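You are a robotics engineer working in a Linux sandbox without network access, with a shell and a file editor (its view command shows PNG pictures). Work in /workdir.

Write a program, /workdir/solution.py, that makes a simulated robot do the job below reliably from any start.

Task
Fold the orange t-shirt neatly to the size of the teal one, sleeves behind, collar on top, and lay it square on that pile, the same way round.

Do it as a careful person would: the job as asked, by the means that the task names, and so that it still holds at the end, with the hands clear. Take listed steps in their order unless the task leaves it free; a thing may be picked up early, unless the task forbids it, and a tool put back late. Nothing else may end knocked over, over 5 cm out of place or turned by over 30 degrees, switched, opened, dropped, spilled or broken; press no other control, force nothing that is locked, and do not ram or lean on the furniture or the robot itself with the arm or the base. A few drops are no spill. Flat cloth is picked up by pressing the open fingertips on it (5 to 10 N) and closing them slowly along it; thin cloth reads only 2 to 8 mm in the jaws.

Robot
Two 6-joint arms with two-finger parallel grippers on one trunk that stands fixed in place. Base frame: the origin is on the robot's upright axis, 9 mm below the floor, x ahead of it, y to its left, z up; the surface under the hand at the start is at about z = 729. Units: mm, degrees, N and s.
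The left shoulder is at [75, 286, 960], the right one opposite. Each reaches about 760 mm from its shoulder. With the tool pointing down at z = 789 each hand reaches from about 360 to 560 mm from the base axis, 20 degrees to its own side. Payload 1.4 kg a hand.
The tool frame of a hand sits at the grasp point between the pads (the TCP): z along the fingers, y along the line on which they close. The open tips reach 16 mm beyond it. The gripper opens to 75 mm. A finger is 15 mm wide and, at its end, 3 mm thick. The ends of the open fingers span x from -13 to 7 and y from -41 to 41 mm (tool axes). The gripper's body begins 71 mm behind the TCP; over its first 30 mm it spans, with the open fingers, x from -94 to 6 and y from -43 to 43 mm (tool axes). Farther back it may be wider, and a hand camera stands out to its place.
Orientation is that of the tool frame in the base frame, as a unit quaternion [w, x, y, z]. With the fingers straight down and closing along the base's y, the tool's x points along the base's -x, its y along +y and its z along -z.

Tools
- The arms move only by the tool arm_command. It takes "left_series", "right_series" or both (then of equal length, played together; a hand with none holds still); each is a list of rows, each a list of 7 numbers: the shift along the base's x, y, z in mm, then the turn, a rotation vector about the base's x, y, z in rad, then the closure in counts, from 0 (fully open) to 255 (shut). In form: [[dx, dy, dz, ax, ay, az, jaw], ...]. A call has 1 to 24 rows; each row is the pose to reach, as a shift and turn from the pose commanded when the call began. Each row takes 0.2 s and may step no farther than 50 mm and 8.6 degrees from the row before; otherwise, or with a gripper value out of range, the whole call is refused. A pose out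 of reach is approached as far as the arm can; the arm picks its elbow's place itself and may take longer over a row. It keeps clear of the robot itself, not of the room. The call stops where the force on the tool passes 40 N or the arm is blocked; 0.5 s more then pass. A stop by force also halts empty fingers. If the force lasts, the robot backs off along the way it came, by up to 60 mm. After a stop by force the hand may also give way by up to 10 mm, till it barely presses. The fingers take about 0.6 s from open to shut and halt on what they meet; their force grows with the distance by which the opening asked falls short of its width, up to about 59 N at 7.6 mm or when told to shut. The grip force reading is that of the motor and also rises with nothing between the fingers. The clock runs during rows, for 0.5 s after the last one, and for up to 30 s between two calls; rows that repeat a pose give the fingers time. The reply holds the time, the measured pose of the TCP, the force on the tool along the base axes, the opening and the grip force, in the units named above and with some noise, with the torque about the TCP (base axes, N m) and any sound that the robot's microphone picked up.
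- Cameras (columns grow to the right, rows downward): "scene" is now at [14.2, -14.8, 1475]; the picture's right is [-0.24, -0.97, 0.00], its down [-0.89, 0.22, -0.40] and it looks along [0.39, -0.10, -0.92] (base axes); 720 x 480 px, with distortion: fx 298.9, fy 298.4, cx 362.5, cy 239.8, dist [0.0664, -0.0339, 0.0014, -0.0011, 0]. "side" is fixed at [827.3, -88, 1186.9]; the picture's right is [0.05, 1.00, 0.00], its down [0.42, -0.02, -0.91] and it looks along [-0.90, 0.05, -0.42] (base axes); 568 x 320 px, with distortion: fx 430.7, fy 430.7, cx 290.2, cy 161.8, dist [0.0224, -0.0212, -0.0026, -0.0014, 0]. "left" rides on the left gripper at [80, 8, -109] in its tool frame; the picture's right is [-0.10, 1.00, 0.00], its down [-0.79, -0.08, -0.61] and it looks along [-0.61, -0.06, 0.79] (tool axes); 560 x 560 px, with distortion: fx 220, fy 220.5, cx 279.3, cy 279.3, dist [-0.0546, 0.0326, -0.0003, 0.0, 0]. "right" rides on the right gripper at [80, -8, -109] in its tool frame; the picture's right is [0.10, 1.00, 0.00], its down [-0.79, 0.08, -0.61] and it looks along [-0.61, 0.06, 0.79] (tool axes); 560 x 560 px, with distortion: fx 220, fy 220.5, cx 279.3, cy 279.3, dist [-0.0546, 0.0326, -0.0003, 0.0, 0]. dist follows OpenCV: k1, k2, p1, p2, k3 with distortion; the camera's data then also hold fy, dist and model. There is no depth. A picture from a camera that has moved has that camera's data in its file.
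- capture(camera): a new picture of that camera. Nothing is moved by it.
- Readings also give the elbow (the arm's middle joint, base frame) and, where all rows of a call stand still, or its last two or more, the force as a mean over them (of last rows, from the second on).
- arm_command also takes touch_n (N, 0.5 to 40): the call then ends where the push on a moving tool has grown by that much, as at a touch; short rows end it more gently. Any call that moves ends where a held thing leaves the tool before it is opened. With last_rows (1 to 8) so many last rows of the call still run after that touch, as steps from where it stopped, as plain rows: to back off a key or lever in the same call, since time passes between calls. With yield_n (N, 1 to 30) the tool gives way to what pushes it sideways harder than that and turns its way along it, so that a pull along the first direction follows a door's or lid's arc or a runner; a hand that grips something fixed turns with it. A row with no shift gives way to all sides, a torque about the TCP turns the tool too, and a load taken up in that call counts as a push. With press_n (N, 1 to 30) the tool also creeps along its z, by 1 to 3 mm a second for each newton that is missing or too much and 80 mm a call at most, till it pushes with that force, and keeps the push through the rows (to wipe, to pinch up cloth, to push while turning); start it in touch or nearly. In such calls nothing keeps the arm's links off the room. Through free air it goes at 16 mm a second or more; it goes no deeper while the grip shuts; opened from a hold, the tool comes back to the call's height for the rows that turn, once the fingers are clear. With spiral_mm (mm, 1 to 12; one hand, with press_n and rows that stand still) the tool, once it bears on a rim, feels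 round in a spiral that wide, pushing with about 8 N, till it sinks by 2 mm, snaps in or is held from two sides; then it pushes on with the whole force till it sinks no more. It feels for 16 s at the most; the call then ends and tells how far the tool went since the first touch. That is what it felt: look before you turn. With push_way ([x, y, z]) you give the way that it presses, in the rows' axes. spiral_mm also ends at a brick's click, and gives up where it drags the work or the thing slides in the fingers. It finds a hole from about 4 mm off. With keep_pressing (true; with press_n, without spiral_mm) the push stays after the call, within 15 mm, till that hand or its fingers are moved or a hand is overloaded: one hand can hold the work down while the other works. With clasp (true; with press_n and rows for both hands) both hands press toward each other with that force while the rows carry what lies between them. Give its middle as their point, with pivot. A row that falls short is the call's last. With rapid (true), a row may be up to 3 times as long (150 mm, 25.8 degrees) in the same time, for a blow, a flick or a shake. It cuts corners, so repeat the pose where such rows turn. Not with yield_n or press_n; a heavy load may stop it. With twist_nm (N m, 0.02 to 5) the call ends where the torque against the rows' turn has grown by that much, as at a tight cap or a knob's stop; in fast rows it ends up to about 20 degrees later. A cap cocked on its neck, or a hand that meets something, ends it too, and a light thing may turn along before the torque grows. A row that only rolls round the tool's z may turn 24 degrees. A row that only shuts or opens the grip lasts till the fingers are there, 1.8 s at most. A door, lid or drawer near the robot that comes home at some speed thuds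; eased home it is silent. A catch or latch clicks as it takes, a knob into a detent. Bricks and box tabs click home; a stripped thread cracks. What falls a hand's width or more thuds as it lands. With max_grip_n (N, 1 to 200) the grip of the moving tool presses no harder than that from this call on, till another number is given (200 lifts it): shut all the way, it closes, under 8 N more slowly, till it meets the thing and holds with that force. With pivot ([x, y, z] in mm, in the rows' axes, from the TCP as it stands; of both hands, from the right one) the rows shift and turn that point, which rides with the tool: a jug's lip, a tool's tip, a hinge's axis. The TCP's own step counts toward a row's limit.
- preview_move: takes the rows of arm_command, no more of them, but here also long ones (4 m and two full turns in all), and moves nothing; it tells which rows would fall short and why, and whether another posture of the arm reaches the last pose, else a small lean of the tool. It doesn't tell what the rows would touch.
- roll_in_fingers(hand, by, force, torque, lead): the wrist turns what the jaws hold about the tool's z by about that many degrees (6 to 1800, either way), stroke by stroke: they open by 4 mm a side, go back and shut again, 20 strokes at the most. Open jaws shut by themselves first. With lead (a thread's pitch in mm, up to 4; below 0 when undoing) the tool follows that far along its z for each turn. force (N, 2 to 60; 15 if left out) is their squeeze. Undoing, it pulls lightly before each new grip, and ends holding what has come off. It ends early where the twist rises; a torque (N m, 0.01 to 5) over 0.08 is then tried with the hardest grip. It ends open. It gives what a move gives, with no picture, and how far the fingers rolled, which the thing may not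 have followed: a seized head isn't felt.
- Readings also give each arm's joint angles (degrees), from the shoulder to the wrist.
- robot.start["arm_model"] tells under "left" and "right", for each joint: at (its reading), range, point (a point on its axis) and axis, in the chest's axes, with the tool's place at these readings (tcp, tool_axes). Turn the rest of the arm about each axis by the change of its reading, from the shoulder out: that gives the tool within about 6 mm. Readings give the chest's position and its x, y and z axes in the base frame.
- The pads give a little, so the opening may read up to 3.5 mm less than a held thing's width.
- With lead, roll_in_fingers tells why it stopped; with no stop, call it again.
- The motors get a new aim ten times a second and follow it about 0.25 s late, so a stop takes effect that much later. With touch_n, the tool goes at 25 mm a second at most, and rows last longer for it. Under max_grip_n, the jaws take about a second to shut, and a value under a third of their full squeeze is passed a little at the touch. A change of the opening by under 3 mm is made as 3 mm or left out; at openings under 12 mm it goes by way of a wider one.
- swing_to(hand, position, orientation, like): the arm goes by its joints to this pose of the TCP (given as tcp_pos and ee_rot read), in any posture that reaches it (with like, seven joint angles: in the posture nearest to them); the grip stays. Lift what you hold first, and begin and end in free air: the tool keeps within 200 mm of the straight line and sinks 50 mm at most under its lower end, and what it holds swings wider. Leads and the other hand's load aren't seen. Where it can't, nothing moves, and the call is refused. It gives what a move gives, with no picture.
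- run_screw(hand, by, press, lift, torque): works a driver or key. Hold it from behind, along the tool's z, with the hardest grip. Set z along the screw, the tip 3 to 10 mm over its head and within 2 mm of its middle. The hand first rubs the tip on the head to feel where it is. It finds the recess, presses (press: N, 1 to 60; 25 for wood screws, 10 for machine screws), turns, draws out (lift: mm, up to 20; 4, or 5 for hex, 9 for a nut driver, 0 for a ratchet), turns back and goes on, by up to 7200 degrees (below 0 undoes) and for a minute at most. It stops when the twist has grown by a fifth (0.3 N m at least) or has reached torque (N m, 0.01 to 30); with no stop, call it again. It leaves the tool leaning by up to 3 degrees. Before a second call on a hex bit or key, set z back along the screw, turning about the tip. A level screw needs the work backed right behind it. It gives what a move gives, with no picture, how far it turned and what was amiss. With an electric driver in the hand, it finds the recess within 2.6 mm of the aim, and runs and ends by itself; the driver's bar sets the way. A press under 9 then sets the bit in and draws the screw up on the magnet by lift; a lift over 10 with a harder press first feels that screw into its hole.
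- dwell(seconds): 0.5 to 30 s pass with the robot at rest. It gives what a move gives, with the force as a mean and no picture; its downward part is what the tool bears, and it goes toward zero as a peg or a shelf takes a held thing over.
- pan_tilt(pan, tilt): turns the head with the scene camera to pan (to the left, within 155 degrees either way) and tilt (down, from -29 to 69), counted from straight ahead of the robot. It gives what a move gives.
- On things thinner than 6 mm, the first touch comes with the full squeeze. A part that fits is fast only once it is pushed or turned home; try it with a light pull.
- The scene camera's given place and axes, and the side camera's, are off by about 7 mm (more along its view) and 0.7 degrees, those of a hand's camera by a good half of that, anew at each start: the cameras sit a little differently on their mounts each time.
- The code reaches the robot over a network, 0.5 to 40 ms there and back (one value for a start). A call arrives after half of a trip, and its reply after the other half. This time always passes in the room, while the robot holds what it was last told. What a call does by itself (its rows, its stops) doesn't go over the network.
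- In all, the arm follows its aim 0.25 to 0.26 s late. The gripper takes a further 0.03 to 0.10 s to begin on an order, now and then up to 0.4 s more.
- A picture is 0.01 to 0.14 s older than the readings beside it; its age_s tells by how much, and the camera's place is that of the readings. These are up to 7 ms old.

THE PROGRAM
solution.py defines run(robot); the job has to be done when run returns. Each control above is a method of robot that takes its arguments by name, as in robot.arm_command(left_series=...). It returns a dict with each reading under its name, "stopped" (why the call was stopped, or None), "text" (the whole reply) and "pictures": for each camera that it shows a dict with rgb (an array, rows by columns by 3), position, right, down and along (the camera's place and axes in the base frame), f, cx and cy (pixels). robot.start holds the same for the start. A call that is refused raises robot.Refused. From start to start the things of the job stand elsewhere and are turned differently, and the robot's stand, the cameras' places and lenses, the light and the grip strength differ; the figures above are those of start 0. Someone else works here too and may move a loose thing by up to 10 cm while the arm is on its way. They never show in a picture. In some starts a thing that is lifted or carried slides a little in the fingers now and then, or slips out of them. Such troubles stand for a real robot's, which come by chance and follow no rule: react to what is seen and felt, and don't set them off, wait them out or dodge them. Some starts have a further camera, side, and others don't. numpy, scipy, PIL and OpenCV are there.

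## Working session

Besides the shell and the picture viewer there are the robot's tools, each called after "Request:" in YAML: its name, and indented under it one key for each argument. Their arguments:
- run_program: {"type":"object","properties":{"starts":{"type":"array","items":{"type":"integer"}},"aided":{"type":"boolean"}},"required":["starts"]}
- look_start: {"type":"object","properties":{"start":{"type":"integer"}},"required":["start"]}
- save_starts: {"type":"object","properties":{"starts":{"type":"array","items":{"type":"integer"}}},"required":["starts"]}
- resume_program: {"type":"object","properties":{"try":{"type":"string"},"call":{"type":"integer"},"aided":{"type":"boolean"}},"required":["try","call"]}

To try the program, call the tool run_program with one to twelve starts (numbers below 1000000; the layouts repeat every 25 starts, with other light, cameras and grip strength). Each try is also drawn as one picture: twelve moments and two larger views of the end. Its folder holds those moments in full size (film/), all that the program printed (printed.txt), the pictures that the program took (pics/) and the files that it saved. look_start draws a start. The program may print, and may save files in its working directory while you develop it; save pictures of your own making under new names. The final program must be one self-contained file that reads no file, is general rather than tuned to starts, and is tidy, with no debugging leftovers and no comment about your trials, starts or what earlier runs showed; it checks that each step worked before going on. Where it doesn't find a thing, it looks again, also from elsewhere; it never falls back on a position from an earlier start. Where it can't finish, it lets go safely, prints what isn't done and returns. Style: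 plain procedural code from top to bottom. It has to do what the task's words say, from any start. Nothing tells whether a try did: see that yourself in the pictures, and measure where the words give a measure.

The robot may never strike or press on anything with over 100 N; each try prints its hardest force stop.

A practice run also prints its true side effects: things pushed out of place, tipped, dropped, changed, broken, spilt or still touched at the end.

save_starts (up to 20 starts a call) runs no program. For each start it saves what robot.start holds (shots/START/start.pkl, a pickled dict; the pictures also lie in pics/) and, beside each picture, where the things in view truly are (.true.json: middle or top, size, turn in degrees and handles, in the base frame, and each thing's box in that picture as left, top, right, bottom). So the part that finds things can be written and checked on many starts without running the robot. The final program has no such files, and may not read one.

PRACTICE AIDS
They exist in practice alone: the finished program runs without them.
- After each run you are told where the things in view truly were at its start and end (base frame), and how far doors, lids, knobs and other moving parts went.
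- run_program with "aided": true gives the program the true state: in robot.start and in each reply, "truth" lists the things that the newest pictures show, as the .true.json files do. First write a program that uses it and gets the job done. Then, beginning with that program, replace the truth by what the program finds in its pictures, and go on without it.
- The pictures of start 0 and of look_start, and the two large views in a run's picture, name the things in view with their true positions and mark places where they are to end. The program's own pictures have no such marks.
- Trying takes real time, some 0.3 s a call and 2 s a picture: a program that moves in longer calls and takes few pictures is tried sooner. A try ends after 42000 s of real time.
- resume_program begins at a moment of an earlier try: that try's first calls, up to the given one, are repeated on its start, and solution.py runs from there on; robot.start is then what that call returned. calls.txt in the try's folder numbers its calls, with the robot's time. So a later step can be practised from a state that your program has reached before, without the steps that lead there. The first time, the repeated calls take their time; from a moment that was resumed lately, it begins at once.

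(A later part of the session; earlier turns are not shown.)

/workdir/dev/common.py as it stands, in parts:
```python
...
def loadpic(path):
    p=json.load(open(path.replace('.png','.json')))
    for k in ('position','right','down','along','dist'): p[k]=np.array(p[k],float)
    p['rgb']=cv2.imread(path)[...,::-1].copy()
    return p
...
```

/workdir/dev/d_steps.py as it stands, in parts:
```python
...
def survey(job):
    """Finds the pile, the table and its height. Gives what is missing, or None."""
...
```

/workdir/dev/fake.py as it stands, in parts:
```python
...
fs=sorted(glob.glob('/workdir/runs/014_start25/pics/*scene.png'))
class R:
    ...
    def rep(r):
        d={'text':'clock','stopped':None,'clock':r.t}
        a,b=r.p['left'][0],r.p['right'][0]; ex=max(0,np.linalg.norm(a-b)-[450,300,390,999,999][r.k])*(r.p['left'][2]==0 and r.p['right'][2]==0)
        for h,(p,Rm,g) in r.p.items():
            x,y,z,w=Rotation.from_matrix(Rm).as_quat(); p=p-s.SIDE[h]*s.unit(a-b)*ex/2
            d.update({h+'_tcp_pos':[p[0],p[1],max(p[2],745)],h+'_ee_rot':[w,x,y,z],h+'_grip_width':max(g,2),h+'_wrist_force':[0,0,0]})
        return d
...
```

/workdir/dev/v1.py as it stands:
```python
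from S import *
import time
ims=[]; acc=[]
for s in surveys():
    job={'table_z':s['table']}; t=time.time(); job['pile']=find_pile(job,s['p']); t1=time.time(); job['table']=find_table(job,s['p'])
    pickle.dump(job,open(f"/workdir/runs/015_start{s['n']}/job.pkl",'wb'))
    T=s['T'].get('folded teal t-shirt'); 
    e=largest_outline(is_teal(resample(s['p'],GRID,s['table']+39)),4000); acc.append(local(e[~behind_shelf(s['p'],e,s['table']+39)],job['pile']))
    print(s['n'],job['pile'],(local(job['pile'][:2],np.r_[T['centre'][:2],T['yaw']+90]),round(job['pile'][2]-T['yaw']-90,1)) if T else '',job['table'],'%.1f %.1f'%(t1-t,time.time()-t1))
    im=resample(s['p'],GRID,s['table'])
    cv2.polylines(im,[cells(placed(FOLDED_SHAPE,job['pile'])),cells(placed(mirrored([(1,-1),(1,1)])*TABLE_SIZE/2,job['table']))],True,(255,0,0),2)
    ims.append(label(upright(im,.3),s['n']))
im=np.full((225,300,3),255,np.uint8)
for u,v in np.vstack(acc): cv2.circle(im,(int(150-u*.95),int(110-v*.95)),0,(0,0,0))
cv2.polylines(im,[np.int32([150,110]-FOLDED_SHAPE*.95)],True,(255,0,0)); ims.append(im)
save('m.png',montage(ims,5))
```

```bash
cd /workdir/dev && cat d_steps.py
```

```text
# ---------------------------------------------------------------- getting to know the place

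def search(job, find):
    """Looks for something, turning the head if it doesn't show straight ahead. Gives it and the picture."""
    for pan, tilt in [(0, 60), (-35, 60), (35, 60), (0, 45), (-70, 55), (70, 55)]:
        if job["head"] != (pan, tilt):
            job["reply"] = job["robot"].pan_tilt(pan=pan, tilt=tilt)
            job["head"] = (pan, tilt)
        picture = look(job)
        found = find(job, picture)
        if found is not None:
            break
    return found, picture


def feel_table(job, outline):
    """Finds the table's height by lowering a hand on a bare spot until it is held up."""
    spots = every(np.arange(320, 561, 20), np.arange(-500, 501, 20))
    room = np.minimum(free_room(job, spots), [-depth_in(outline, spot) for spot in spots])
    costs = np.array([abs(np.linalg.norm(spots - BASE[hand][:2], axis=-1) - 440) + 5 * over(100, room) for hand in HANDS])
    which, k = np.unravel_index(costs.argmin(), costs.shape)
    hand, spot = HANDS[which], spots[k]
    rot = tool_rot(heading(spot - BASE[hand][:2]), 15)
    travel(job, {hand: stance_at(above(job, spot, 140), rot, 30)})
    play(job, {hand: [stance_at(above(job, spot, height), rot, 30) for height in (100, 65, 45, 36, 28, 20, 12)]})
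    for start in range(4, -60, -16):
        play(job, {hand: [stance_at(above(job, spot, height), rot, 30) for height in (start, start - 8)]})
        reached = tip_of(measured(job, hand))[2]
        if job["reply"]["stopped"] or reached > tip_of(job["aim"][hand])[2] + 12:
            job["table_z"] = reached - 5
            break
    let_go(job, [hand])


def calibrate_camera(job, outline):
    """Finds how the scene camera sits on its mount by showing it the fingertips over the table."""
    sightings = []
    for x, y, yaw in [(400, 580, 35), (340, 350, 10), (570, 290, 0), (490, 110, 0), (310, 130, 0)]:
        places = {hand: np.array([x, SIDE[hand] * y]) for hand in HANDS}
        rots = {hand: tool_rot(SIDE[hand] * yaw, np.interp(x, [400, 570], [0, 15])) for hand in HANDS}
        high = {hand: stance_at(above(job, places[hand], 145), rots[hand], 75) for hand in HANDS}
        travel(job, high)
        picture = look(job)
        sightings += [find_fingertip(picture, *measured(job, hand), -SIDE[hand]) for hand in HANDS]
        low = {hand: stance_at(above(job, places[hand], 70), rots[hand], 75)
               for hand in HANDS if depth_in(outline, places[hand]) < -70}
        if low:
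            play(job, {hand: line(high[hand], low[hand], 3) for hand in low})
            picture = look(job)
            sightings += [find_fingertip(picture, *measured(job, hand), -SIDE[hand]) for hand in low]
            travel(job, high)
    park(job)
    tips, pixels, scores = map(np.array, zip(*sightings))
    weights = np.clip(scores - 0.5, 0, 1)[:, None]

    def misses(fix):
        return np.r_[(weights * (project(corrected(picture, fix), tips) - pixels)).ravel(),
                     fix / [6, 6, 10, 0.6, 0.6, 0.6]]

    job["camera_fix"] = least_squares(misses, np.zeros(6), loss="soft_l1").x


def survey(job):
    """Finds the pile, the table and its height. Gives what is missing, or None."""
    for calibrated in (False, True):
        job["pile"], picture = search(job, find_pile)
        if job["pile"] is None:
            return "the pile of folded shirts was not found"
        job["table"] = find_table(job, picture)
        if not calibrated:
            outline, _ = search(job, find_shirt)
            if outline is None:
                return "the orange t-shirt was not found"
            feel_table(job, outline)
            calibrate_camera(job, outline)
    return None


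# ---------------------------------------------------------------- spreading the shirt out

def turned_grips(grips, direction):
    """The grips' orientations once the line from the second grip to the first has this heading."""
    (first, _), (second, _) = grips.values()
    return {hand: turned(UP, direction - heading(first - second)) @ rot for hand, (_, rot) in grips.items()}


def lift_taut(job, grips, height):
    """Lifts two grips over the table and draws them apart until the cloth is taut. Gives their span, or None."""
    left, right = (grips[hand][0] for hand in HANDS)
    span = np.linalg.norm(left - right) - 15
    poses = every(np.arange(400, 561, 20), np.arange(-120, 121, 20), np.arange(-20, 21, 5))
    edge = sum(over(60 + outside_box(placed([u, 0], poses), job["table"], TABLE_SIZE)) for u in (-220, 0, 220))
    pose = poses[np.argmin(edge + np.linalg.norm((poses - [460, 0, 0]) * [1, 1, 4], axis=-1) ** 2 / 150)]
    raised = {hand: [(above(job, place, rise), rot) for rise in (60, 160)] for hand, (place, rot) in grips.items()}
    rots = turned_grips({hand: grips[hand] for hand in HANDS}, pose[2] + 90)
    for hand in HANDS:
        raised[hand].append((above(job, placed([SIDE[hand] * span / 2, 0], pose), height), rots[hand]))
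    holding = carry(job, raised, [35, 55, 70])
    while holding and span < 600:
        reached = np.linalg.norm(tip_of(measured(job, "left")) - tip_of(measured(job, "right")))
        if span - reached > 22:
            return reached - 0.35 * (span - reached)
        span += 40
        holding = follow(job, pose, {hand: [(SIDE[hand] * span / 2, 0, height)] for hand in HANDS}, rots, [40])
    return None


def trail_out(job, hand):
    """Lifts the shirt by one hand and lays it down drawn out, so that each hand can reach an end."""
    route = [(0, 330, 560), (0, 400, 500), (0, 40, 70), (0, 0, 15)]
    cost = lay_cost(job, {hand: route}, [(0, 450, 2), (70, 250, 1), (-70, 250, 1)])
    pose = LAY_POSES[np.argmin(cost + pinch_cost(LAY_POSES[:, :2], placed([0, 430], LAY_POSES)))]
    tip, rot = tip_of(job["aim"][hand]), tool_rot(heading(pose[:2] - BASE[hand][:2]), 15)
    rise = (*local(tip[:2], pose), max(200, tip[2] - job["table_z"]))
    follow(job, pose, {hand: [rise] + route}, {hand: rot}, [50, 70, 30, 55, 25])
    let_go(job, [hand])


def set_down(job):
    """After a slip or a stop: lays down what is still held and parks the arms."""
    holding = [hand for hand in HANDS if holds(job, hand)][:1]
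    idle = [hand for hand in HANDS if hand not in holding]
    if not holding:
        let_go(job, [hand for hand in HANDS if job["aim"][hand][2] == 0] or HANDS)
        return
    let_go(job, idle)
    trail_out(job, holding[0])


def drag_routes(hands, span, drop, run):
    """Routes on which cloth that hangs down by drop is laid flat behind the hands; the first is on the left."""
    profile = [(run, drop + 45), (run - 10, drop), (60, 55), (30, 18), (0, 12)]
    return {hand: [(side * span / 2, v, height) for v, height in profile] for hand, side in zip(hands, (1, -1))}


def hanging_length(job):
    """How far the shirt hangs down from the hands, as the scene camera sees it."""
    picture = look(job)
    left, right = (tip_of(measured(job, hand)) for hand in HANDS)
    drops = np.arange(0.0, 500, 5)
    sheet = np.linspace(left, right, 60) - drops[:, None, None] * UP
    pixels = project(picture, sheet).astype(np.float32)
    cloth = is_orange(cv2.remap(picture["rgb"], pixels[..., 0], pixels[..., 1], cv2.INTER_LINEAR).astype(float))
    return np.clip(drops[cloth.sum(1) > 2].max(initial=0), 300, 460)


def spread_by_corners(job, outline):
    """Shakes the shirt out by two far-apart corners, other than the two it was last laid down by."""
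    spots = [(corner + job["bite"] * inward, heading(inward)) for corner, inward in find_corners(outline)]
    spots = [spot for spot in spots if outside_box(spot[0], job["table"], TABLE_SIZE) < -15]

    def worth(pair):
        repeated = all(any(np.linalg.norm(spot[0] - place) < 70 for place in job["laid_by"]) for spot in pair)
        return np.linalg.norm(pair[0][0] - pair[1][0]) - 300 * repeated

    pairs = sorted(itertools.combinations(spots, 2), key=worth, reverse=True)
    pairs = [pair for pair in pairs if worth(pair) > max(150, 0.75 * worth(pairs[0]))]
    grips = next(filter(None, (grips_for(job, pair, 0.3) for pair in pairs)), None)
    if grips is None:
        return draw_nearer(job, outline)
    if not pinch(job, grips, 34, outline):
        return False
    span = lift_taut(job, grips, 480)
    if span is None:
        set_down(job)
        return False
    drop = hanging_length(job)
    choices = []
    for hands, run in itertools.product(itertools.permutations(grips), (drop - 110, drop - 50, drop + 10)):
        routes = drag_routes(hands, span, drop, run)
        ends = [placed([u, min(run + 30, drop)], LAY_POSES) for u in (150, -150)]
        cost = (lay_cost(job, routes, [(u, v, 1) for u in (160, 0, -160) for v in (run / 2, run + 20)])
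                + pinch_cost(*ends) + 0.5 * (drop - run))
        choices.append((cost.min(), LAY_POSES[cost.argmin()], routes))
    return lay_down(job, grips, *min(choices, key=lambda choice: choice[0])[1:], [60, 20, 50, 30, 20])


def lay_down(job, grips, pose, routes, steps):
    """Follows two routes, the first of which is on the pose's left, and lets go."""
    rots = turned_grips({hand: grips[hand] for hand in routes}, pose[2] + 90)
    if not follow(job, pose, routes, rots, steps):
        set_down(job)
        return False
    job["laid_by"] = [placed(route[-1], pose) for route in routes.values()]
    let_go(job, HANDS)
    return True


def draw_nearer(job, outline):
    """Takes the outermost bit of the shirt that one hand can reach and trails it out between the arms."""
    middle = outline.mean(0)
    for edge in sorted(outline[::8], key=lambda place: -np.linalg.norm(place - middle)):
        inward = unit(middle - edge)
        place = edge + job["bite"] * inward
        grips = free_room(job, place) > 15 and grips_for(job, [(place, heading(inward))], 0.3)
        if grips:
            if not pinch(job, grips, 34, outline):
                return False
            job["laid_by"] = []
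            trail_out(job, *grips)
            return True
    return False


def spread_by_hem(job, outline, hem, length, turn_over):
    """Lays the shirt flat by its hem's corners. turn_over is None if either side may come up."""
    spots = []
    for u in (length / 2 - job["bite"] - 4, job["bite"] + 4 - length / 2):
        spots.append((placed([u, edge_along(outline, hem, u, False) + job["bite"] - HEM_BITE], hem), hem[2]))
    grips = grips_for(job, spots, 1.0)
    if grips is None:
        return draw_nearer(job, outline)
    if not pinch(job, grips, 28, outline):
        return False
    span = lift_taut(job, grips, 500)
    if span is None:
        set_down(job)
        return False
    kept = tuple(grips)
    orders = {None: [kept, kept[::-1]], False: [kept], True: [kept[::-1]]}[turn_over]
    footprint = ([(u, v, 2) for u in (150, -150) for v in (0, 130, 260, 400)]
                 + [(0, 430, 2), (0, 200, 2), (240, 330, 0.4), (-240, 330, 0.4)])
    folding = np.minimum(*(pinch_cost(placed([side * FOLD_AT_HEM, 10], LAY_POSES),
                                      placed([side * FOLD_AT_SHOULDER, 390], LAY_POSES)) for side in (1, -1)))
    again = pinch_cost(placed([135, 0], LAY_POSES), placed([-135, 0], LAY_POSES))
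    choices = []
    for hands, run in itertools.product(orders, (330, 370, 410, 450, 490)):
        routes = drag_routes(hands, span, SHIRT_LENGTH + 10, run)
        cost = lay_cost(job, routes, footprint) + (490 - run) ** 2 / 150
        cost += folding + (1.0 if turn_over is None else 0.2) * again
        choices.append((cost.min(), LAY_POSES[cost.argmin()], routes))
    return lay_down(job, grips, *min(choices, key=lambda choice: choice[0])[1:], [60, 20, 50, 30, 20])


# ---------------------------------------------------------------- folding

HEM_BITE = 6
FOLD_AT_HEM, FOLD_AT_SHOULDER = 84.0, 110.0  # the first fold's distance from the middle line
SWING = [(195, 190), (155, 135)]


def fold_sides(job, outline, body):
    """Lifts the shirt by one side's fold line and lays it down so that both sides come to lie beneath.

    Gives the heading of the collar afterwards, or None.
    """
    choices = []
    for side in (1, -1):
        top, hem = side * FOLD_AT_SHOULDER, side * FOLD_AT_HEM
        ends = [placed([top, min(edge_along(outline, body, top, True), 410) - job["bite"]], body),
                placed([hem, edge_along(outline, body, hem, False) + job["bite"]], body)]
        choices.append((pinch_cost(*ends), side, ends))
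    _, side, ends = min(choices, key=lambda choice: choice[0])
    grips = grips_for(job, [(end, body[2] + 90) for end in ends], 2.0)
    if grips is None:
        spread_by_hem(job, outline, body, SHIRT_WIDTH, False)
        return None
    if not pinch(job, grips, 32, outline):
        return None
    span = lift_taut(job, grips, 420)
    if span is None:
        set_down(job)
        return None
    profiles = np.array([[(width - 110, 410), (width - 110, 355), (width + 30, turn + 15), (width + 50, turn),
                          (width + 20, turn - 40), (40, 35), (0, 12)] for width, turn in SWING], float)
    halves = np.sqrt(span ** 2 - ((profiles[0] - profiles[1]) ** 2).sum(-1)) / 2
    routes = {hand: np.c_[end * side * halves, profile] for hand, end, profile in zip(grips, (1, -1), profiles)}
    routes = dict(list(routes.items())[::side])
    cost = lay_cost(job, routes, [(u, v, 2) for u in (215, 70, -70, -215) for v in (0, 190)])
    middles, collars = placed([0, 90], LAY_POSES), LAY_POSES[:, 2] + side * 90
    cost += np.min([transfer_cost(job, hand, turn, middles, collars) for hand in HANDS for turn in (90, -90)], 0)
    pose = LAY_POSES[cost.argmin()]
    return pose[2] + side * 90 if lay_down(job, grips, pose, routes, [50, 14, 30, 20, 25, 30, 20]) else None


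def transfer_cost(job, hand, turn, middles, collars):
    """A penalty for taking a strip from these places to the pile with the hand turned so from its collar."""
    cost = 2 * over(np.linalg.norm(middles - BASE[hand][:2], axis=-1), 450) + reach_cost(hand, middles)
    near, far = placed([[0, -100], [0, 110]], job["pile"])
    for place, collar in ((middles, collars), (near, job["pile"][2]), (far, job["pile"][2])):
        cost = cost + 8 * over(abs(wrap(collar + turn - heading(place - BASE[hand][:2]))), 100)
    return cost + reach_cost(hand, near, 60) + reach_cost(hand, far, 290)


def measure_strip(outline, collar):
    """The pose of the strip's collar end, and its widths over the part that will be on top."""
    pose = np.r_[outline.mean(0), collar]
    levels = np.arange(-215.0, -39, 25)
    for _ in range(2):
        pose[:2] = placed([0, local(outline, pose)[:, 1].max()], pose)
        slope, offset = np.polyfit(levels, sides_at(outline, pose, levels).mean(1), 1)
        pose = np.r_[placed([offset, 0], pose), pose[2] + np.degrees(np.arctan(slope))]
    return pose, np.ptp(sides_at(outline, pose, levels), axis=1)


HALF_GAP = 60


def fold_onto_pile(job, outline, strip):
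    """Lifts the strip by its middle, which folds it in half, and lays it on the pile with the hem beneath."""
    middle = placed([0, -PILE_SIZE[1]], strip)
    hand, turn = min(itertools.product(HANDS, (90, -90)), key=lambda pair: transfer_cost(job, *pair, middle, strip[2]))
    cost = (strain(job, hand, above(job, middle, 0), GRIP_ROTS) + strain(job, hand, above(job, middle, 50), GRIP_ROTS)
            + 2 * abs(wrap(GRIP_YAWS - strip[2] - turn)) + abs(GRIP_LEANS))
    rot = GRIP_ROTS[cost.argmin()]
    if not pinch(job, {hand: (middle, rot)}, HALF_GAP, outline):
        return False
    square = turned(UP, job["pile"][2] - strip[2]) @ rot
    waypoints = [(above(job, middle, height), rot) for height in (120, 320)]
    for v, height in [(125, 275), (125, 245), (95, 200), (-70, 45), (-100, 22)]:
        place = np.maximum(placed([0, v], job["pile"]), [165 + (height - 22) * 0.8 * (height < 100), -np.inf])
        waypoints.append((above(job, place, PILE_HEIGHT + height), square))
    if not carry(job, {hand: waypoints}, [30, 35, 35, 6, 25, 30, 20]) or not holds(job, hand):
        set_down(job)
        return False
    let_go(job, [hand], 45)
    return True


def run(robot):
    job = {"robot": robot, "reply": robot.start, "adrift": set(), "camera_fix": np.zeros(6), "head": None,
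           "table_z": 729.0, "laid_by": [], "bite": 12.0}
    job["aim"] = {hand: (*measured(job, hand), 75) for hand in HANDS}
    park(job)
    print(survey(job), job["table_z"], job["pile"], job["table"], job["camera_fix"])
    collar = None
    for _ in range(12):
        outline, picture = search(job, find_shirt)
        if collar is not None:
            strip, widths = measure_strip(find_shirt(job, picture, 12), collar)
            print("STEP strip", widths, collar_mark(picture, np.r_[placed([0, -10], strip), strip[2]], job["table_z"] + 15))
            if fold_onto_pile(job, outline, strip):
                break
            continue
        body, misses = fit_body(outline)
        hem = find_hem(outline)
        mark = collar_mark(picture, np.r_[placed([0, 417], body), body[2]], job["table_z"] + 6)
        print("STEP", np.percentile(misses, [75, 100]), "curl", round(4 * misses[-1]), "mark %.1f" % mark, hem)
        if np.percentile(misses, 75) < 9 and misses.max() < 30 and misses[-1] < 12:
            if mark > 1.6:
                collar = fold_sides(job, outline, body)
                done = collar is not None
            else:
                done = spread_by_hem(job, outline, body, SHIRT_WIDTH, True)
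        elif hem:
            done = spread_by_hem(job, outline, *hem, None)
        else:
            done = spread_by_corners(job, outline)
        job["bite"] = 12.0 if done else min(job["bite"] + 5, 27)
    outline = local(find_shirt(job, look(job), PILE_HEIGHT + 18), job["pile"])
    print("STEP end", outline.min(0), outline.max(0))
```

```bash
cd /workdir/dev && cat dbg.py fake.py build.sh S.py common.py tv.py show.py
```

```text
import time as _time
class _Spy:
    def __init__(s,r): s.r=r; s.start=r.start; s.Refused=r.Refused; s.truth={t['name']:t for t in r.start.get('truth') or []}; s.n=0
    def __getattr__(s,name):
        def call(**k):
            t=_time.time(); s.n+=1; r=getattr(s.r,name)(**k)
            for x in r.get('truth') or []: s.truth[x['name']]=x
            if name=='capture':
                o=s.truth.get('orange t-shirt'); print('#%d capture'%s.n,k['camera'],(o['own_corners'],o['neck'],o['lies_open'],o['top_z']) if o else '')
            elif 'left_tcp_pos' in r:
                hs=[h for h in HANDS if h+'_series' in k or k.get('hand')==h]
                extra=[l[:230] for l in r['text'].split('\n') if not l.startswith(('left_','right_','chest','head','clock','left joints','right joints','stops so far'))]
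                print('#%d t%.1f %s n%d'%(s.n,r['clock'],name[:5],len(k.get(hs[0]+'_series',[])) if hs else 0),*['| %s %s F%s w%.1f'%(h[0],np.round(r[h+'_tcp_pos']).astype(int),np.round(r[h+'_wrist_force']).astype(int),r[h+'_grip_width']) for h in hs],*(['!!']+extra if extra else []))
            return r
        return call
def _wrap(name,show):
    f=globals()[name]
    def g(*a,**k):
        if show is None: print('>>',name)
        r=f(*a,**k)
        if show: print('<<',name,show(a,r))
        return r
    globals()[name]=g
for _n in ['spread_by_corners','spread_by_hem','draw_nearer','set_down','fold_sides','fold_onto_pile']: _wrap(_n,None)
_wrap('pinch',lambda a,r:' '.join(['%s %s yaw%.0f lean%.0f'%(h[0],p.round(),heading(R[:,1])-90,np.degrees(np.arcsin(-R[2,0]))) for h,(p,R) in a[1].items()]+[str(r)]))
_wrap('lift_taut',lambda a,r:r and round(r)); _wrap('hanging_length',lambda a,r:r); _wrap('has_moved',lambda a,r:r)
_wrap('lay_down',lambda a,r:'%s %s run %.0f %s'%(a[2],list(a[3])[0],list(a[3].values())[0][0][1],r))
_run=run
def run(robot):
    import sys, traceback
    np.set_printoptions(precision=1,suppress=True,linewidth=200)
    out=sys.stdout; sys.stdout=open('log.txt','w',buffering=1)
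    try: _run(_Spy(robot))
    except Exception:
        traceback.print_exc(file=sys.stdout); print(traceback.format_exc()[-200:],file=out)
    finally: sys.stdout.close(); sys.stdout=out
"""dry run: kinematic fake robot, replays pictures"""
import sys,pickle,glob,os,time; sys.path.insert(0,'/workdir'); sys.dont_write_bytecode=True
import numpy as np, solution as s
from common import loadpic
from scipy.spatial.transform import Rotation
fs=sorted(glob.glob('/workdir/runs/014_start25/pics/*scene.png'))
class R:
    class Refused(Exception): pass
    def __init__(r):
        r.p={h:(np.array([270,s.SIDE[h]*120,980.]),s.tool_rot(0),75) for h in s.HANDS}; r.t=0; r.k=0; r.pics=[loadpic(fs[i]) for i in (1,8,9,10,12)]; r.start=r.rep()
    def rep(r):
        d={'text':'clock','stopped':None,'clock':r.t}
        a,b=r.p['left'][0],r.p['right'][0]; ex=max(0,np.linalg.norm(a-b)-[450,300,390,999,999][r.k])*(r.p['left'][2]==0 and r.p['right'][2]==0)
        for h,(p,Rm,g) in r.p.items():
            x,y,z,w=Rotation.from_matrix(Rm).as_quat(); p=p-s.SIDE[h]*s.unit(a-b)*ex/2
            d.update({h+'_tcp_pos':[p[0],p[1],max(p[2],745)],h+'_ee_rot':[w,x,y,z],h+'_grip_width':max(g,2),h+'_wrist_force':[0,0,0]})
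        return d
    def arm_command(r,rapid=False,**k):
        op=False
        for h in s.HANDS:
            if h+'_series' in k:
                rows=np.array(k[h+'_series']); p,Rm,g=r.p[h]; Rs=Rotation.from_rotvec(rows[:,3:6]).as_matrix()@Rm
                m=s.joint_room(h,p+rows[:,:3],Rs).min()
                if m<0: print('LIMIT',h,m)
                r.p[h]=(p+rows[-1,:3],Rs[-1],75*(1-rows[-1,6]/255)); op|=g==0 and r.p[h][2]>0
        r.k=min(4,r.k+op); r.t+=.5+.2*len(rows); return r.rep()
    def pan_tilt(r,**k): return r.rep()
    def dwell(r,**k): return r.rep()
    def capture(r,camera): return {'pictures':{camera:r.pics[r.k]}}
os.chdir('/workdir/tmp'); t=time.time(); s.run(R()); print('cpu',time.time()-t)
#!/bin/bash
cd /workdir/dev; cat [a-d]_*.py "$@" dbg.py > ../solution.py; python3 -c "import sys; sys.path.insert(0,'/workdir'); sys.dont_write_bytecode=True; import solution"
import glob,pickle,json,sys
from common import montage,save,loadpic
for f in sorted(glob.glob('/workdir/dev/[a-d]_*.py')): exec(compile(open(f).read(),f,'exec'))
np.set_printoptions(precision=1,suppress=True,linewidth=200)
def surveys():
    for d in sorted(glob.glob('/workdir/runs/015_*'),key=lambda d:int(d.split('start')[1])):
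        s=pickle.load(open(d+'/survey.pkl','rb')); s['n']=int(d.split('start')[1]); s['T']={t['name']:t for t in s['truth']}
        s['table']=s['T']['orange t-shirt']['own_corners'][2][2]-1; s['p']=corrected(s['pic'],s['fix']); yield s
def upright(im,sc=1): return cv2.resize(np.ascontiguousarray(im.transpose(1,0,2)[::-1,::-1]).clip(0,255).astype(np.uint8),None,fx=sc,fy=sc,interpolation=cv2.INTER_AREA)
def cells(P): return np.round((np.asarray(P)-CORNER)/CELL).astype(np.int32)
def label(im,t): cv2.putText(im,str(t),(3,14),0,0.5,(255,255,0),3); cv2.putText(im,str(t),(3,14),0,0.5,(0,0,0),1); return im
import os
if os.path.exists('/workdir/tmp/m.png'): os.remove('/workdir/tmp/m.png')
import cv2, numpy as np, json, pickle
def project(p, P):
    P=np.asarray(P,float)
    d=P-np.asarray(p['position'])
    z=d@np.asarray(p['along']); x=d@np.asarray(p['right'])/z; y=d@np.asarray(p['down'])/z
    k1,k2,p1,p2,k3=p['dist']
    r2=x*x+y*y; s=1+k1*r2+k2*r2*r2+k3*r2**3
    u=x*s+2*p1*x*y+p2*(r2+2*x*x); v=y*s+p1*(r2+2*y*y)+2*p2*x*y
    uv=np.stack([p['f']*u+p['cx'],p['fy']*v+p['cy']],-1)
    uv[(z<=1)|(r2>3.2)]=-1000
    return uv
def topview(p,z,x0=-100,x1=1100,y0=-900,y1=900,res=4):
    xs=np.arange(x1,x0,-res); ys=np.arange(y1,y0,-res)
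    X,Y=np.meshgrid(xs,ys,indexing='ij')
    uv=project(p,np.stack([X,Y,np.full_like(X,z,dtype=float)],-1)).astype(np.float32)
    return cv2.remap(p['rgb'],uv[...,0],uv[...,1],cv2.INTER_LINEAR)
def start(i): return pickle.load(open(f'/workdir/shots/{i}/start.pkl','rb'))
def truth(i):
    T={}
    for c in ['scene','left','right','side']:
        for t in json.load(open(f'/workdir/shots/{i}/pics/000_{c}.true.json'))['things']: T[t['name']]=t
    return T
def loadpic(path):
    p=json.load(open(path.replace('.png','.json')))
    for k in ('position','right','down','along','dist'): p[k]=np.array(p[k],float)
    p['rgb']=cv2.imread(path)[...,::-1].copy()
    return p
def montage(ims,cols):
    h=max(i.shape[0] for i in ims); w=max(i.shape[1] for i in ims)
    rows=(len(ims)+cols-1)//cols
    M=np.zeros((rows*h,cols*w,3),np.uint8)
    for k,i in enumerate(ims):
        if i.ndim==2: i=np.dstack([i]*3)
        M[k//cols*h:k//cols*h+i.shape[0],k%cols*w:k%cols*w+i.shape[1]]=i
    return M
def save(name,rgb): cv2.imwrite('/workdir/tmp/'+name,np.ascontiguousarray(rgb[...,::-1]))
import sys,glob
from common import *
run=sys.argv[1]; sl=eval('np.s_[%s]'%sys.argv[2]); box=eval(sys.argv[3]) if len(sys.argv)>3 else (200,780,-290,290,2.2)
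rows=[]
for d in sorted(glob.glob(f'/workdir/runs/{run}*')):
    fs=sorted(glob.glob(d+'/pics/*scene.png'))[sl]
    ims=[topview(loadpic(f),725,*box) for f in fs]
    for im,f in zip(ims,fs): cv2.putText(im,d.split('start')[1]+':'+f.split('/')[-1][:3],(3,12),0,0.4,(0,0,0),1)
    rows.append(ims)
n=max(map(len,rows)); cols=int(sys.argv[4]) if len(sys.argv)>4 else n
save('m.png',montage([i for r in rows for i in r+[np.zeros((1,1,3),np.uint8)]*(n-len(r))],cols))
import sys,glob
from common import *
run=sys.argv[1]; cols=int(sys.argv[2]); sc=float(sys.argv[3]); pats=sys.argv[4:]
ims=[]
for p in pats:
    for f in sorted(glob.glob(f'/workdir/runs/{run}/pics/{p}.png')):
        im=cv2.imread(f)[...,::-1].copy(); im=cv2.resize(im,None,fx=sc,fy=sc,interpolation=cv2.INTER_AREA if sc<1 else cv2.INTER_CUBIC)
        cv2.putText(im,f.split('/')[-3].split('start')[-1]+' '+f.split('/')[-1][:-4],(4,14),0,0.5,(255,255,0),1); ims.append(im)
save('m.png',montage(ims,cols))
```

```bash
cd /workdir/dev && python3 - <<'E'
s=open('fake.py').read()
s=s.replace("r.pics=[loadpic(fs[i]) for i in (1,8,9,10,12)]","r.pics=[pickle.load(open('/workdir/runs/015_start0/survey.pkl','rb'))['pic']]+[loadpic(fs[i]) for i in (8,9,10,12)]")
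s=s.replace("os.chdir(","s.calibrate_camera=lambda *a:None\nos.chdir(")
s=s.replace("    def pan_tilt","    def swing_to(r,**k): return r.rep()\n    def pan_tilt")
open('fake.py','w').write(s)
E
./build.sh && python3 fake.py && grep -v "^#" ../tmp/log.txt; python3 v1.py
```

```text
cpu 13.509853839874268
None 728.2194213935496 [ 381.9 -492.     0.3] [ 476.7 -101.6   -1. ] [0. 0. 0. 0. 0. 0.]
STEP [116.3 245.7] curl 415 mark 0.7 None
>> spread_by_corners
<< has_moved False
<< pinch l [287.  68.] yaw-5 lean0 r [414. -85.] yaw20 lean0 True
<< lift_taut 428
<< hanging_length 300.0
<< lay_down [ 620. -160. -175.] right run 310 True
STEP [10.1 42.1] curl 94 mark 1.2 (array([ 574. ,  -53. , -184.6]), np.float64(298.9648808806814))
>> spread_by_hem
<< has_moved False
<< pinch r [ 554. -185.] yaw85 lean0 l [582.  80.] yaw90 lean-20 True
<< lift_taut 277
<< lay_down [380. 100. -30.] left run 330 True
STEP [6.2 8.6] curl 24 mark 2.6 (array([ 376. , -118. ,   32.9]), np.float64(309.5545186231337))
>> fold_sides
<< has_moved False
<< pinch l [615. 169.] yaw35 lean25 r [333. -46.] yaw35 lean0 True
<< lift_taut 382
<< lay_down [ 360. -160.   30.] left run 85 True
STEP strip [167.5 167.2 169.1 156.8 168.7 166.5 139.1 145.6] 0.11065638
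>> fold_onto_pile
<< has_moved False
<< pinch r [431.  -5.] yaw-40 lean0 True
STEP end [-267.7   79.9] [ 63.1 374.9]
0 [ 386.6 -473.4    0.9] (array([8.6, 1.6]), np.float64(0.9)) [465.5 -82.7  -1. ] 0.4 0.5
1 [ 262.9 -283.9  -30.1] (array([-2.3, -2.2]), np.float64(0.9)) [489.9 -88.  -40. ] 0.3 0.5
2 [ 356.5 -208.3  -41.5] (array([-3.6,  2.5]), np.float64(0.5)) [590.1   4.  -39. ] 0.4 0.5
4 [ 490.4 -518.2  -17.1] (array([ 6.3, -5.8]), np.float64(0.9)) [ 638.9 -141.9    3. ] 0.3 0.6
8 [ 154.  -408.2  -29.4] (array([-2.4,  6.1]), np.float64(1.6)) [ 429.  -209.3  -46. ] 0.3 0.6
9 [ 260.4 -184.3  -45.2] (array([-1.3,  0.5]), np.float64(0.8)) [573.5 -70.9 -46. ] 0.3 0.5
13 [ 216.  -332.7  -12.4] (array([6.3, 7.7]), np.float64(1.6)) [ 487.6 -129.1  -45. ] 0.3 0.6
15 [ 511.  -616.7   31. ] (array([20.5,  6.8]), np.float64(2.0)) [ 555.8 -267.5   -6. ] 0.3 0.6
16 [677.3 -25.5  20.3]  [530.1 174.8  40. ] 0.3 0.6
17 [ 312.6 -202.5  -70. ] (array([-0.9,  1.2]), np.float64(-0.0)) [ 571.8 -119.8  -48. ] 0.4 0.6
19 [714.6 158.6  33.7]  [543.4 362.1  47. ] 0.3 0.6
24 [ 261.9 -381.1  -35.3] (array([ 0.6, -0.6]), np.float64(0.7)) [ 442.3 -199.3  -43. ] 0.3 0.5
```

View /workdir/tmp/m.png

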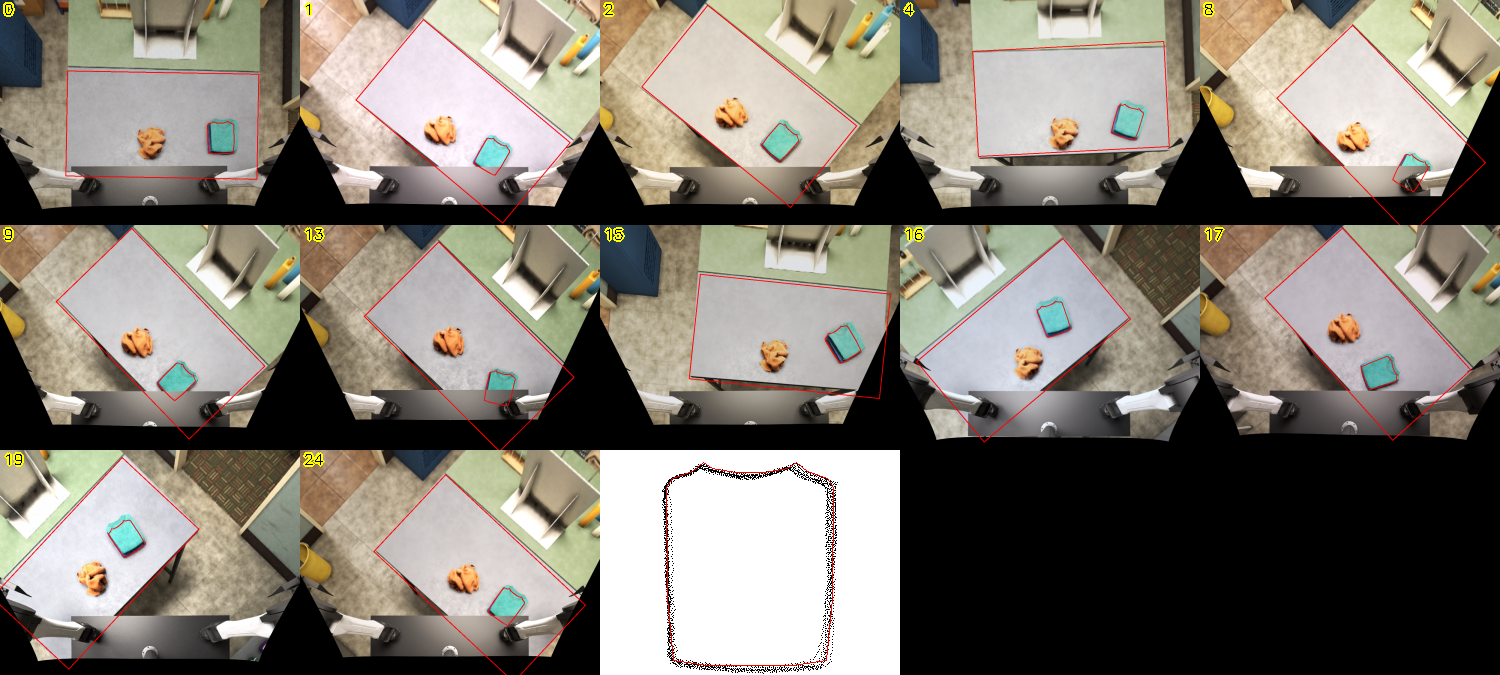

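Request:
run_program:
  starts: [0,1,2,3,4,5,7,9,15,16,17,19]
  aided: true

```text
start 0: the program ran to its end; ended at 323 s after 178 calls; force stops 0; side effects: none; picture: runs/016_start0/film.png
truly, at the start (base frame, mm): orange t-shirt middle [343.0, -12.0, 759.0], its own corners (two of the hem, then the upper outer ends) [[311.0, -31.0, 731.0], [359.0, -30.0, 731.0], [416.0, -67.0, 730.0], [294.0, 70.0, 730.0]], the middle of its top edge [391.0, 31.0, 730.0], 20% lying open; folded teal t-shirt middle [385.0, -482.0, 760.0], turned -90.0 degrees; folded blue t-shirt middle [383.0, -479.0, 739.0], turned -93.0 degrees
truly, at the end (base frame, mm): orange t-shirt middle [543.0, 17.0, 739.0], its own corners (two of the hem, then the upper outer ends) [[447.0, 229.0, 735.0], [320.0, 9.0, 731.0], [529.0, -146.0, 730.0], [687.0, 80.0, 730.0]], the middle of its top edge [652.0, -33.0, 731.0], 70% lying open; folded teal t-shirt middle [385.0, -483.0, 760.0], turned -91.0 degrees; folded blue t-shirt middle [384.0, -481.0, 739.0], turned -94.0 degrees

start 1: the program ran to its end; ended at 376 s after 199 calls; force stops 0; side effects: none; picture: runs/016_start1/film.png
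truly, at the start (base frame, mm): orange t-shirt middle [417.0, 59.0, 755.0], its own corners (two of the hem, then the upper outer ends) [[392.0, 86.0, 727.0], [403.0, 39.0, 727.0], [379.0, -24.0, 726.0], [488.0, 123.0, 726.0]], the middle of its top edge [470.0, 20.0, 727.0], 21% lying open; folded teal t-shirt middle [266.0, -283.0, 757.0], turned -121.0 degrees; folded blue t-shirt middle [271.0, -276.0, 735.0], turned -123.0 degrees
truly, at the end (base frame, mm): orange t-shirt middle [536.0, 16.0, 734.0], its own corners (two of the hem, then the upper outer ends) [[310.0, -10.0, 727.0], [459.0, 233.0, 730.0], [708.0, 103.0, 726.0], [531.0, -133.0, 726.0]], the middle of its top edge [673.0, -74.0, 738.0], 75% lying open; folded teal t-shirt middle [266.0, -283.0, 757.0], turned -121.0 degrees; folded blue t-shirt middle [271.0, -276.0, 735.0], turned -123.0 degrees

start 2: the program ran to its end; ended at 232 s after 132 calls; force stops 0; side effects: none; picture: runs/016_start2/film.png
truly, at the start (base frame, mm): orange t-shirt middle [523.0, 119.0, 754.0], its own corners (two of the hem, then the upper outer ends) [[490.0, 136.0, 726.0], [515.0, 96.0, 726.0], [512.0, 28.0, 725.0], [569.0, 202.0, 725.0]], the middle of its top edge [585.0, 99.0, 726.0], 21% lying open; folded teal t-shirt middle [357.0, -204.0, 756.0], turned -132.0 degrees; folded blue t-shirt middle [355.0, -203.0, 734.0], turned -135.0 degrees
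truly, at the end (base frame, mm): orange t-shirt middle [352.0, -213.0, 786.0], its own corners (two of the hem, then the upper outer ends) [[438.0, -269.0, 766.0], [383.0, -262.0, 773.0], [430.0, -209.0, 797.0], [320.0, -277.0, 771.0]], the middle of its top edge [459.0, -246.0, 772.0], 21% lying open; folded teal t-shirt middle [321.0, -209.0, 756.0], turned -130.0 degrees; folded blue t-shirt middle [320.0, -207.0, 734.0], turned -133.0 degrees

start 3: the program ran to its end; ended at 209 s after 133 calls; force stops 0; side effects: none; picture: runs/016_start3/film.png
truly, at the start (base frame, mm): orange t-shirt middle [358.0, -102.0, 753.0], its own corners (two of the hem, then the upper outer ends) [[323.0, -113.0, 724.0], [369.0, -123.0, 724.0], [417.0, -171.0, 724.0], [329.0, -11.0, 724.0]], the middle of its top edge [415.0, -70.0, 724.0], 21% lying open; folded teal t-shirt middle [417.0, -384.0, 754.0], turned -63.0 degrees; folded blue t-shirt middle [413.0, -386.0, 733.0], turned -66.0 degrees
truly, at the end (base frame, mm): orange t-shirt middle [491.0, -139.0, 751.0], its own corners (two of the hem, then the upper outer ends) [[514.0, -108.0, 724.0], [514.0, -81.0, 724.0], [493.0, -176.0, 727.0], [522.0, -108.0, 730.0]], the middle of its top edge [512.0, -247.0, 724.0], 24% lying open; folded teal t-shirt middle [417.0, -384.0, 754.0], turned -63.0 degrees; folded blue t-shirt middle [413.0, -386.0, 733.0], turned -66.0 degrees

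start 4: the program ran to its end; ended at 421 s after 207 calls; force stops 0; side effects: none; picture: runs/016_start4/film.png
truly, at the start (base frame, mm): orange t-shirt middle [403.0, -93.0, 752.0], its own corners (two of the hem, then the upper outer ends) [[369.0, -105.0, 723.0], [415.0, -114.0, 723.0], [464.0, -161.0, 723.0], [373.0, -3.0, 723.0]], the middle of its top edge [460.0, -60.0, 723.0], 21% lying open
truly, at the end (base frame, mm): orange t-shirt middle [454.0, -188.0, 732.0], its own corners (two of the hem, then the upper outer ends) [[421.0, 0.0, 724.0], [446.0, 26.0, 726.0], [464.0, -298.0, 740.0], [469.0, -251.0, 728.0]], the middle of its top edge [440.0, -364.0, 723.0], 52% lying open; folded teal t-shirt middle [494.0, -526.0, 753.0], turned -108.0 degrees; folded blue t-shirt middle [492.0, -520.0, 732.0], turned -110.0 degrees

start 5: the program ran to its end; ended at 400 s after 201 calls; force stops 0; side effects: none; picture: runs/016_start5/film.png
truly, at the start (base frame, mm): orange t-shirt middle [486.0, 25.0, 753.0], its own corners (two of the hem, then the upper outer ends) [[449.0, 22.0, 724.0], [492.0, 2.0, 724.0], [528.0, -56.0, 724.0], [478.0, 120.0, 724.0]], the middle of its top edge [548.0, 43.0, 724.0], 21% lying open; folded teal t-shirt middle [432.0, -363.0, 754.0], turned -82.0 degrees; folded blue t-shirt middle [432.0, -357.0, 733.0], turned -84.0 degrees
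truly, at the end (base frame, mm): orange t-shirt middle [523.0, 69.0, 731.0], its own corners (two of the hem, then the upper outer ends) [[464.0, 230.0, 727.0], [310.0, 1.0, 724.0], [530.0, -132.0, 724.0], [631.0, 160.0, 729.0]], the middle of its top edge [684.0, 19.0, 725.0], 70% lying open; folded teal t-shirt middle [432.0, -363.0, 754.0], turned -82.0 degrees; folded blue t-shirt middle [432.0, -357.0, 733.0], turned -84.0 degrees

start 7: the program ran to its end; ended at 189 s after 109 calls; force stops 0; side effects: none; picture: runs/016_start7/film.png
truly, at the start (base frame, mm): orange t-shirt middle [420.0, 0.0, 752.0], its own corners (two of the hem, then the upper outer ends) [[386.0, -14.0, 724.0], [433.0, -20.0, 724.0], [484.0, -64.0, 723.0], [384.0, 89.0, 723.0]], the middle of its top edge [474.0, 36.0, 724.0], 21% lying open; folded teal t-shirt middle [418.0, -330.0, 754.0], turned -67.0 degrees; folded blue t-shirt middle [414.0, -331.0, 732.0], turned -69.0 degrees
truly, at the end (base frame, mm): orange t-shirt middle [493.0, -124.0, 751.0], its own corners (two of the hem, then the upper outer ends) [[489.0, -98.0, 724.0], [469.0, -94.0, 724.0], [470.0, -105.0, 723.0], [520.0, -105.0, 723.0]], the middle of its top edge [473.0, -182.0, 724.0], 22% lying open; folded teal t-shirt middle [418.0, -330.0, 754.0], turned -67.0 degrees; folded blue t-shirt middle [414.0, -331.0, 732.0], turned -69.0 degrees

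start 9: the program ran to its end; ended at 382 s after 209 calls; force stops 0; side effects: none; picture: runs/016_start9/film.png
truly, at the start (base frame, mm): orange t-shirt middle [504.0, 80.0, 748.0], its own corners (two of the hem, then the upper outer ends) [[478.0, 106.0, 720.0], [489.0, 60.0, 720.0], [466.0, -3.0, 719.0], [573.0, 145.0, 719.0]], the middle of its top edge [557.0, 42.0, 720.0], 21% lying open; folded teal t-shirt middle [261.0, -183.0, 749.0], turned -136.0 degrees; folded blue t-shirt middle [262.0, -180.0, 728.0], turned -138.0 degrees
truly, at the end (base frame, mm): orange t-shirt middle [456.0, -244.0, 738.0], its own corners (two of the hem, then the upper outer ends) [[531.0, -495.0, 733.0], [463.0, -284.0, 724.0], [372.0, -94.0, 719.0], [411.0, -257.0, 729.0]], the middle of its top edge [461.0, -107.0, 720.0], 36% lying open; folded teal t-shirt middle [261.0, -183.0, 749.0], turned -136.0 degrees; folded blue t-shirt middle [262.0, -180.0, 728.0], turned -138.0 degrees

start 15: the program ran to its end; ended at 355 s after 203 calls; force stops 0; side effects: none; picture: runs/016_start15/film.png
truly, at the start (base frame, mm): orange t-shirt middle [423.0, -165.0, 747.0], its own corners (two of the hem, then the upper outer ends) [[391.0, -181.0, 718.0], [438.0, -184.0, 718.0], [492.0, -225.0, 718.0], [382.0, -79.0, 718.0]], the middle of its top edge [476.0, -125.0, 718.0], 21% lying open; folded teal t-shirt middle [515.0, -638.0, 748.0], turned -61.0 degrees; folded blue t-shirt middle [510.0, -639.0, 727.0], turned -63.0 degrees
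truly, at the end (base frame, mm): orange t-shirt middle [596.0, -189.0, 731.0], its own corners (two of the hem, then the upper outer ends) [[504.0, -223.0, 718.0], [615.0, -449.0, 720.0], [573.0, -180.0, 755.0], [626.0, -29.0, 718.0]], the middle of its top edge [548.0, -38.0, 738.0], 29% lying open; folded teal t-shirt middle [515.0, -638.0, 748.0], turned -61.0 degrees; folded blue t-shirt middle [510.0, -639.0, 727.0], turned -63.0 degrees

start 16: the program ran to its end; ended at 393 s after 212 calls; force stops 0; side effects: none; picture: runs/016_start16/film.png
truly, at the start (base frame, mm): orange t-shirt middle [381.0, 139.0, 742.0], its own corners (two of the hem, then the upper outer ends) [[349.0, 122.0, 713.0], [396.0, 119.0, 713.0], [451.0, 79.0, 713.0], [338.0, 224.0, 713.0]], the middle of its top edge [433.0, 179.0, 713.0], 21% lying open
truly, at the end (base frame, mm): orange t-shirt middle [507.0, 104.0, 724.0], its own corners (two of the hem, then the upper outer ends) [[739.0, 108.0, 730.0], [570.0, -115.0, 726.0], [333.0, 37.0, 713.0], [551.0, 299.0, 731.0]], the middle of its top edge [371.0, 199.0, 717.0], 66% lying open

start 17: the program ran to its end; ended at 310 s after 185 calls; force stops 0; side effects: none; picture: runs/016_start17/film.png
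truly, at the start (base frame, mm): orange t-shirt middle [589.0, 38.0, 744.0], its own corners (two of the hem, then the upper outer ends) [[559.0, 58.0, 716.0], [580.0, 16.0, 716.0], [571.0, -51.0, 715.0], [643.0, 117.0, 715.0]], the middle of its top edge [649.0, 13.0, 716.0], 21% lying open; folded teal t-shirt middle [313.0, -201.0, 745.0], turned -160.0 degrees; folded blue t-shirt middle [318.0, -193.0, 724.0], turned -163.0 degrees
truly, at the end (base frame, mm): orange t-shirt middle [455.0, -192.0, 722.0], its own corners (two of the hem, then the upper outer ends) [[511.0, -226.0, 716.0], [428.0, -421.0, 720.0], [650.0, -284.0, 717.0], [303.0, 29.0, 722.0]], the middle of its top edge [543.0, -59.0, 716.0], 65% lying open; folded teal t-shirt middle [264.0, -209.0, 745.0], turned -165.0 degrees; folded blue t-shirt middle [279.0, -202.0, 724.0], turned -166.0 degrees

start 19: the program ran to its end; ended at 359 s after 195 calls; force stops 0; side effects: none; picture: runs/016_start19/film.png
truly, at the start (base frame, mm): orange t-shirt middle [437.0, 367.0, 751.0], its own corners (two of the hem, then the upper outer ends) [[419.0, 335.0, 722.0], [460.0, 359.0, 722.0], [527.0, 356.0, 722.0], [354.0, 415.0, 722.0]], the middle of its top edge [458.0, 429.0, 722.0], 21% lying open
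truly, at the end (base frame, mm): orange t-shirt middle [576.0, 152.0, 736.0], its own corners (two of the hem, then the upper outer ends) [[314.0, 111.0, 714.0], [440.0, 370.0, 722.0], [772.0, 303.0, 736.0], [575.0, -13.0, 722.0]], the middle of its top edge [744.0, 71.0, 764.0], 87% lying open
```

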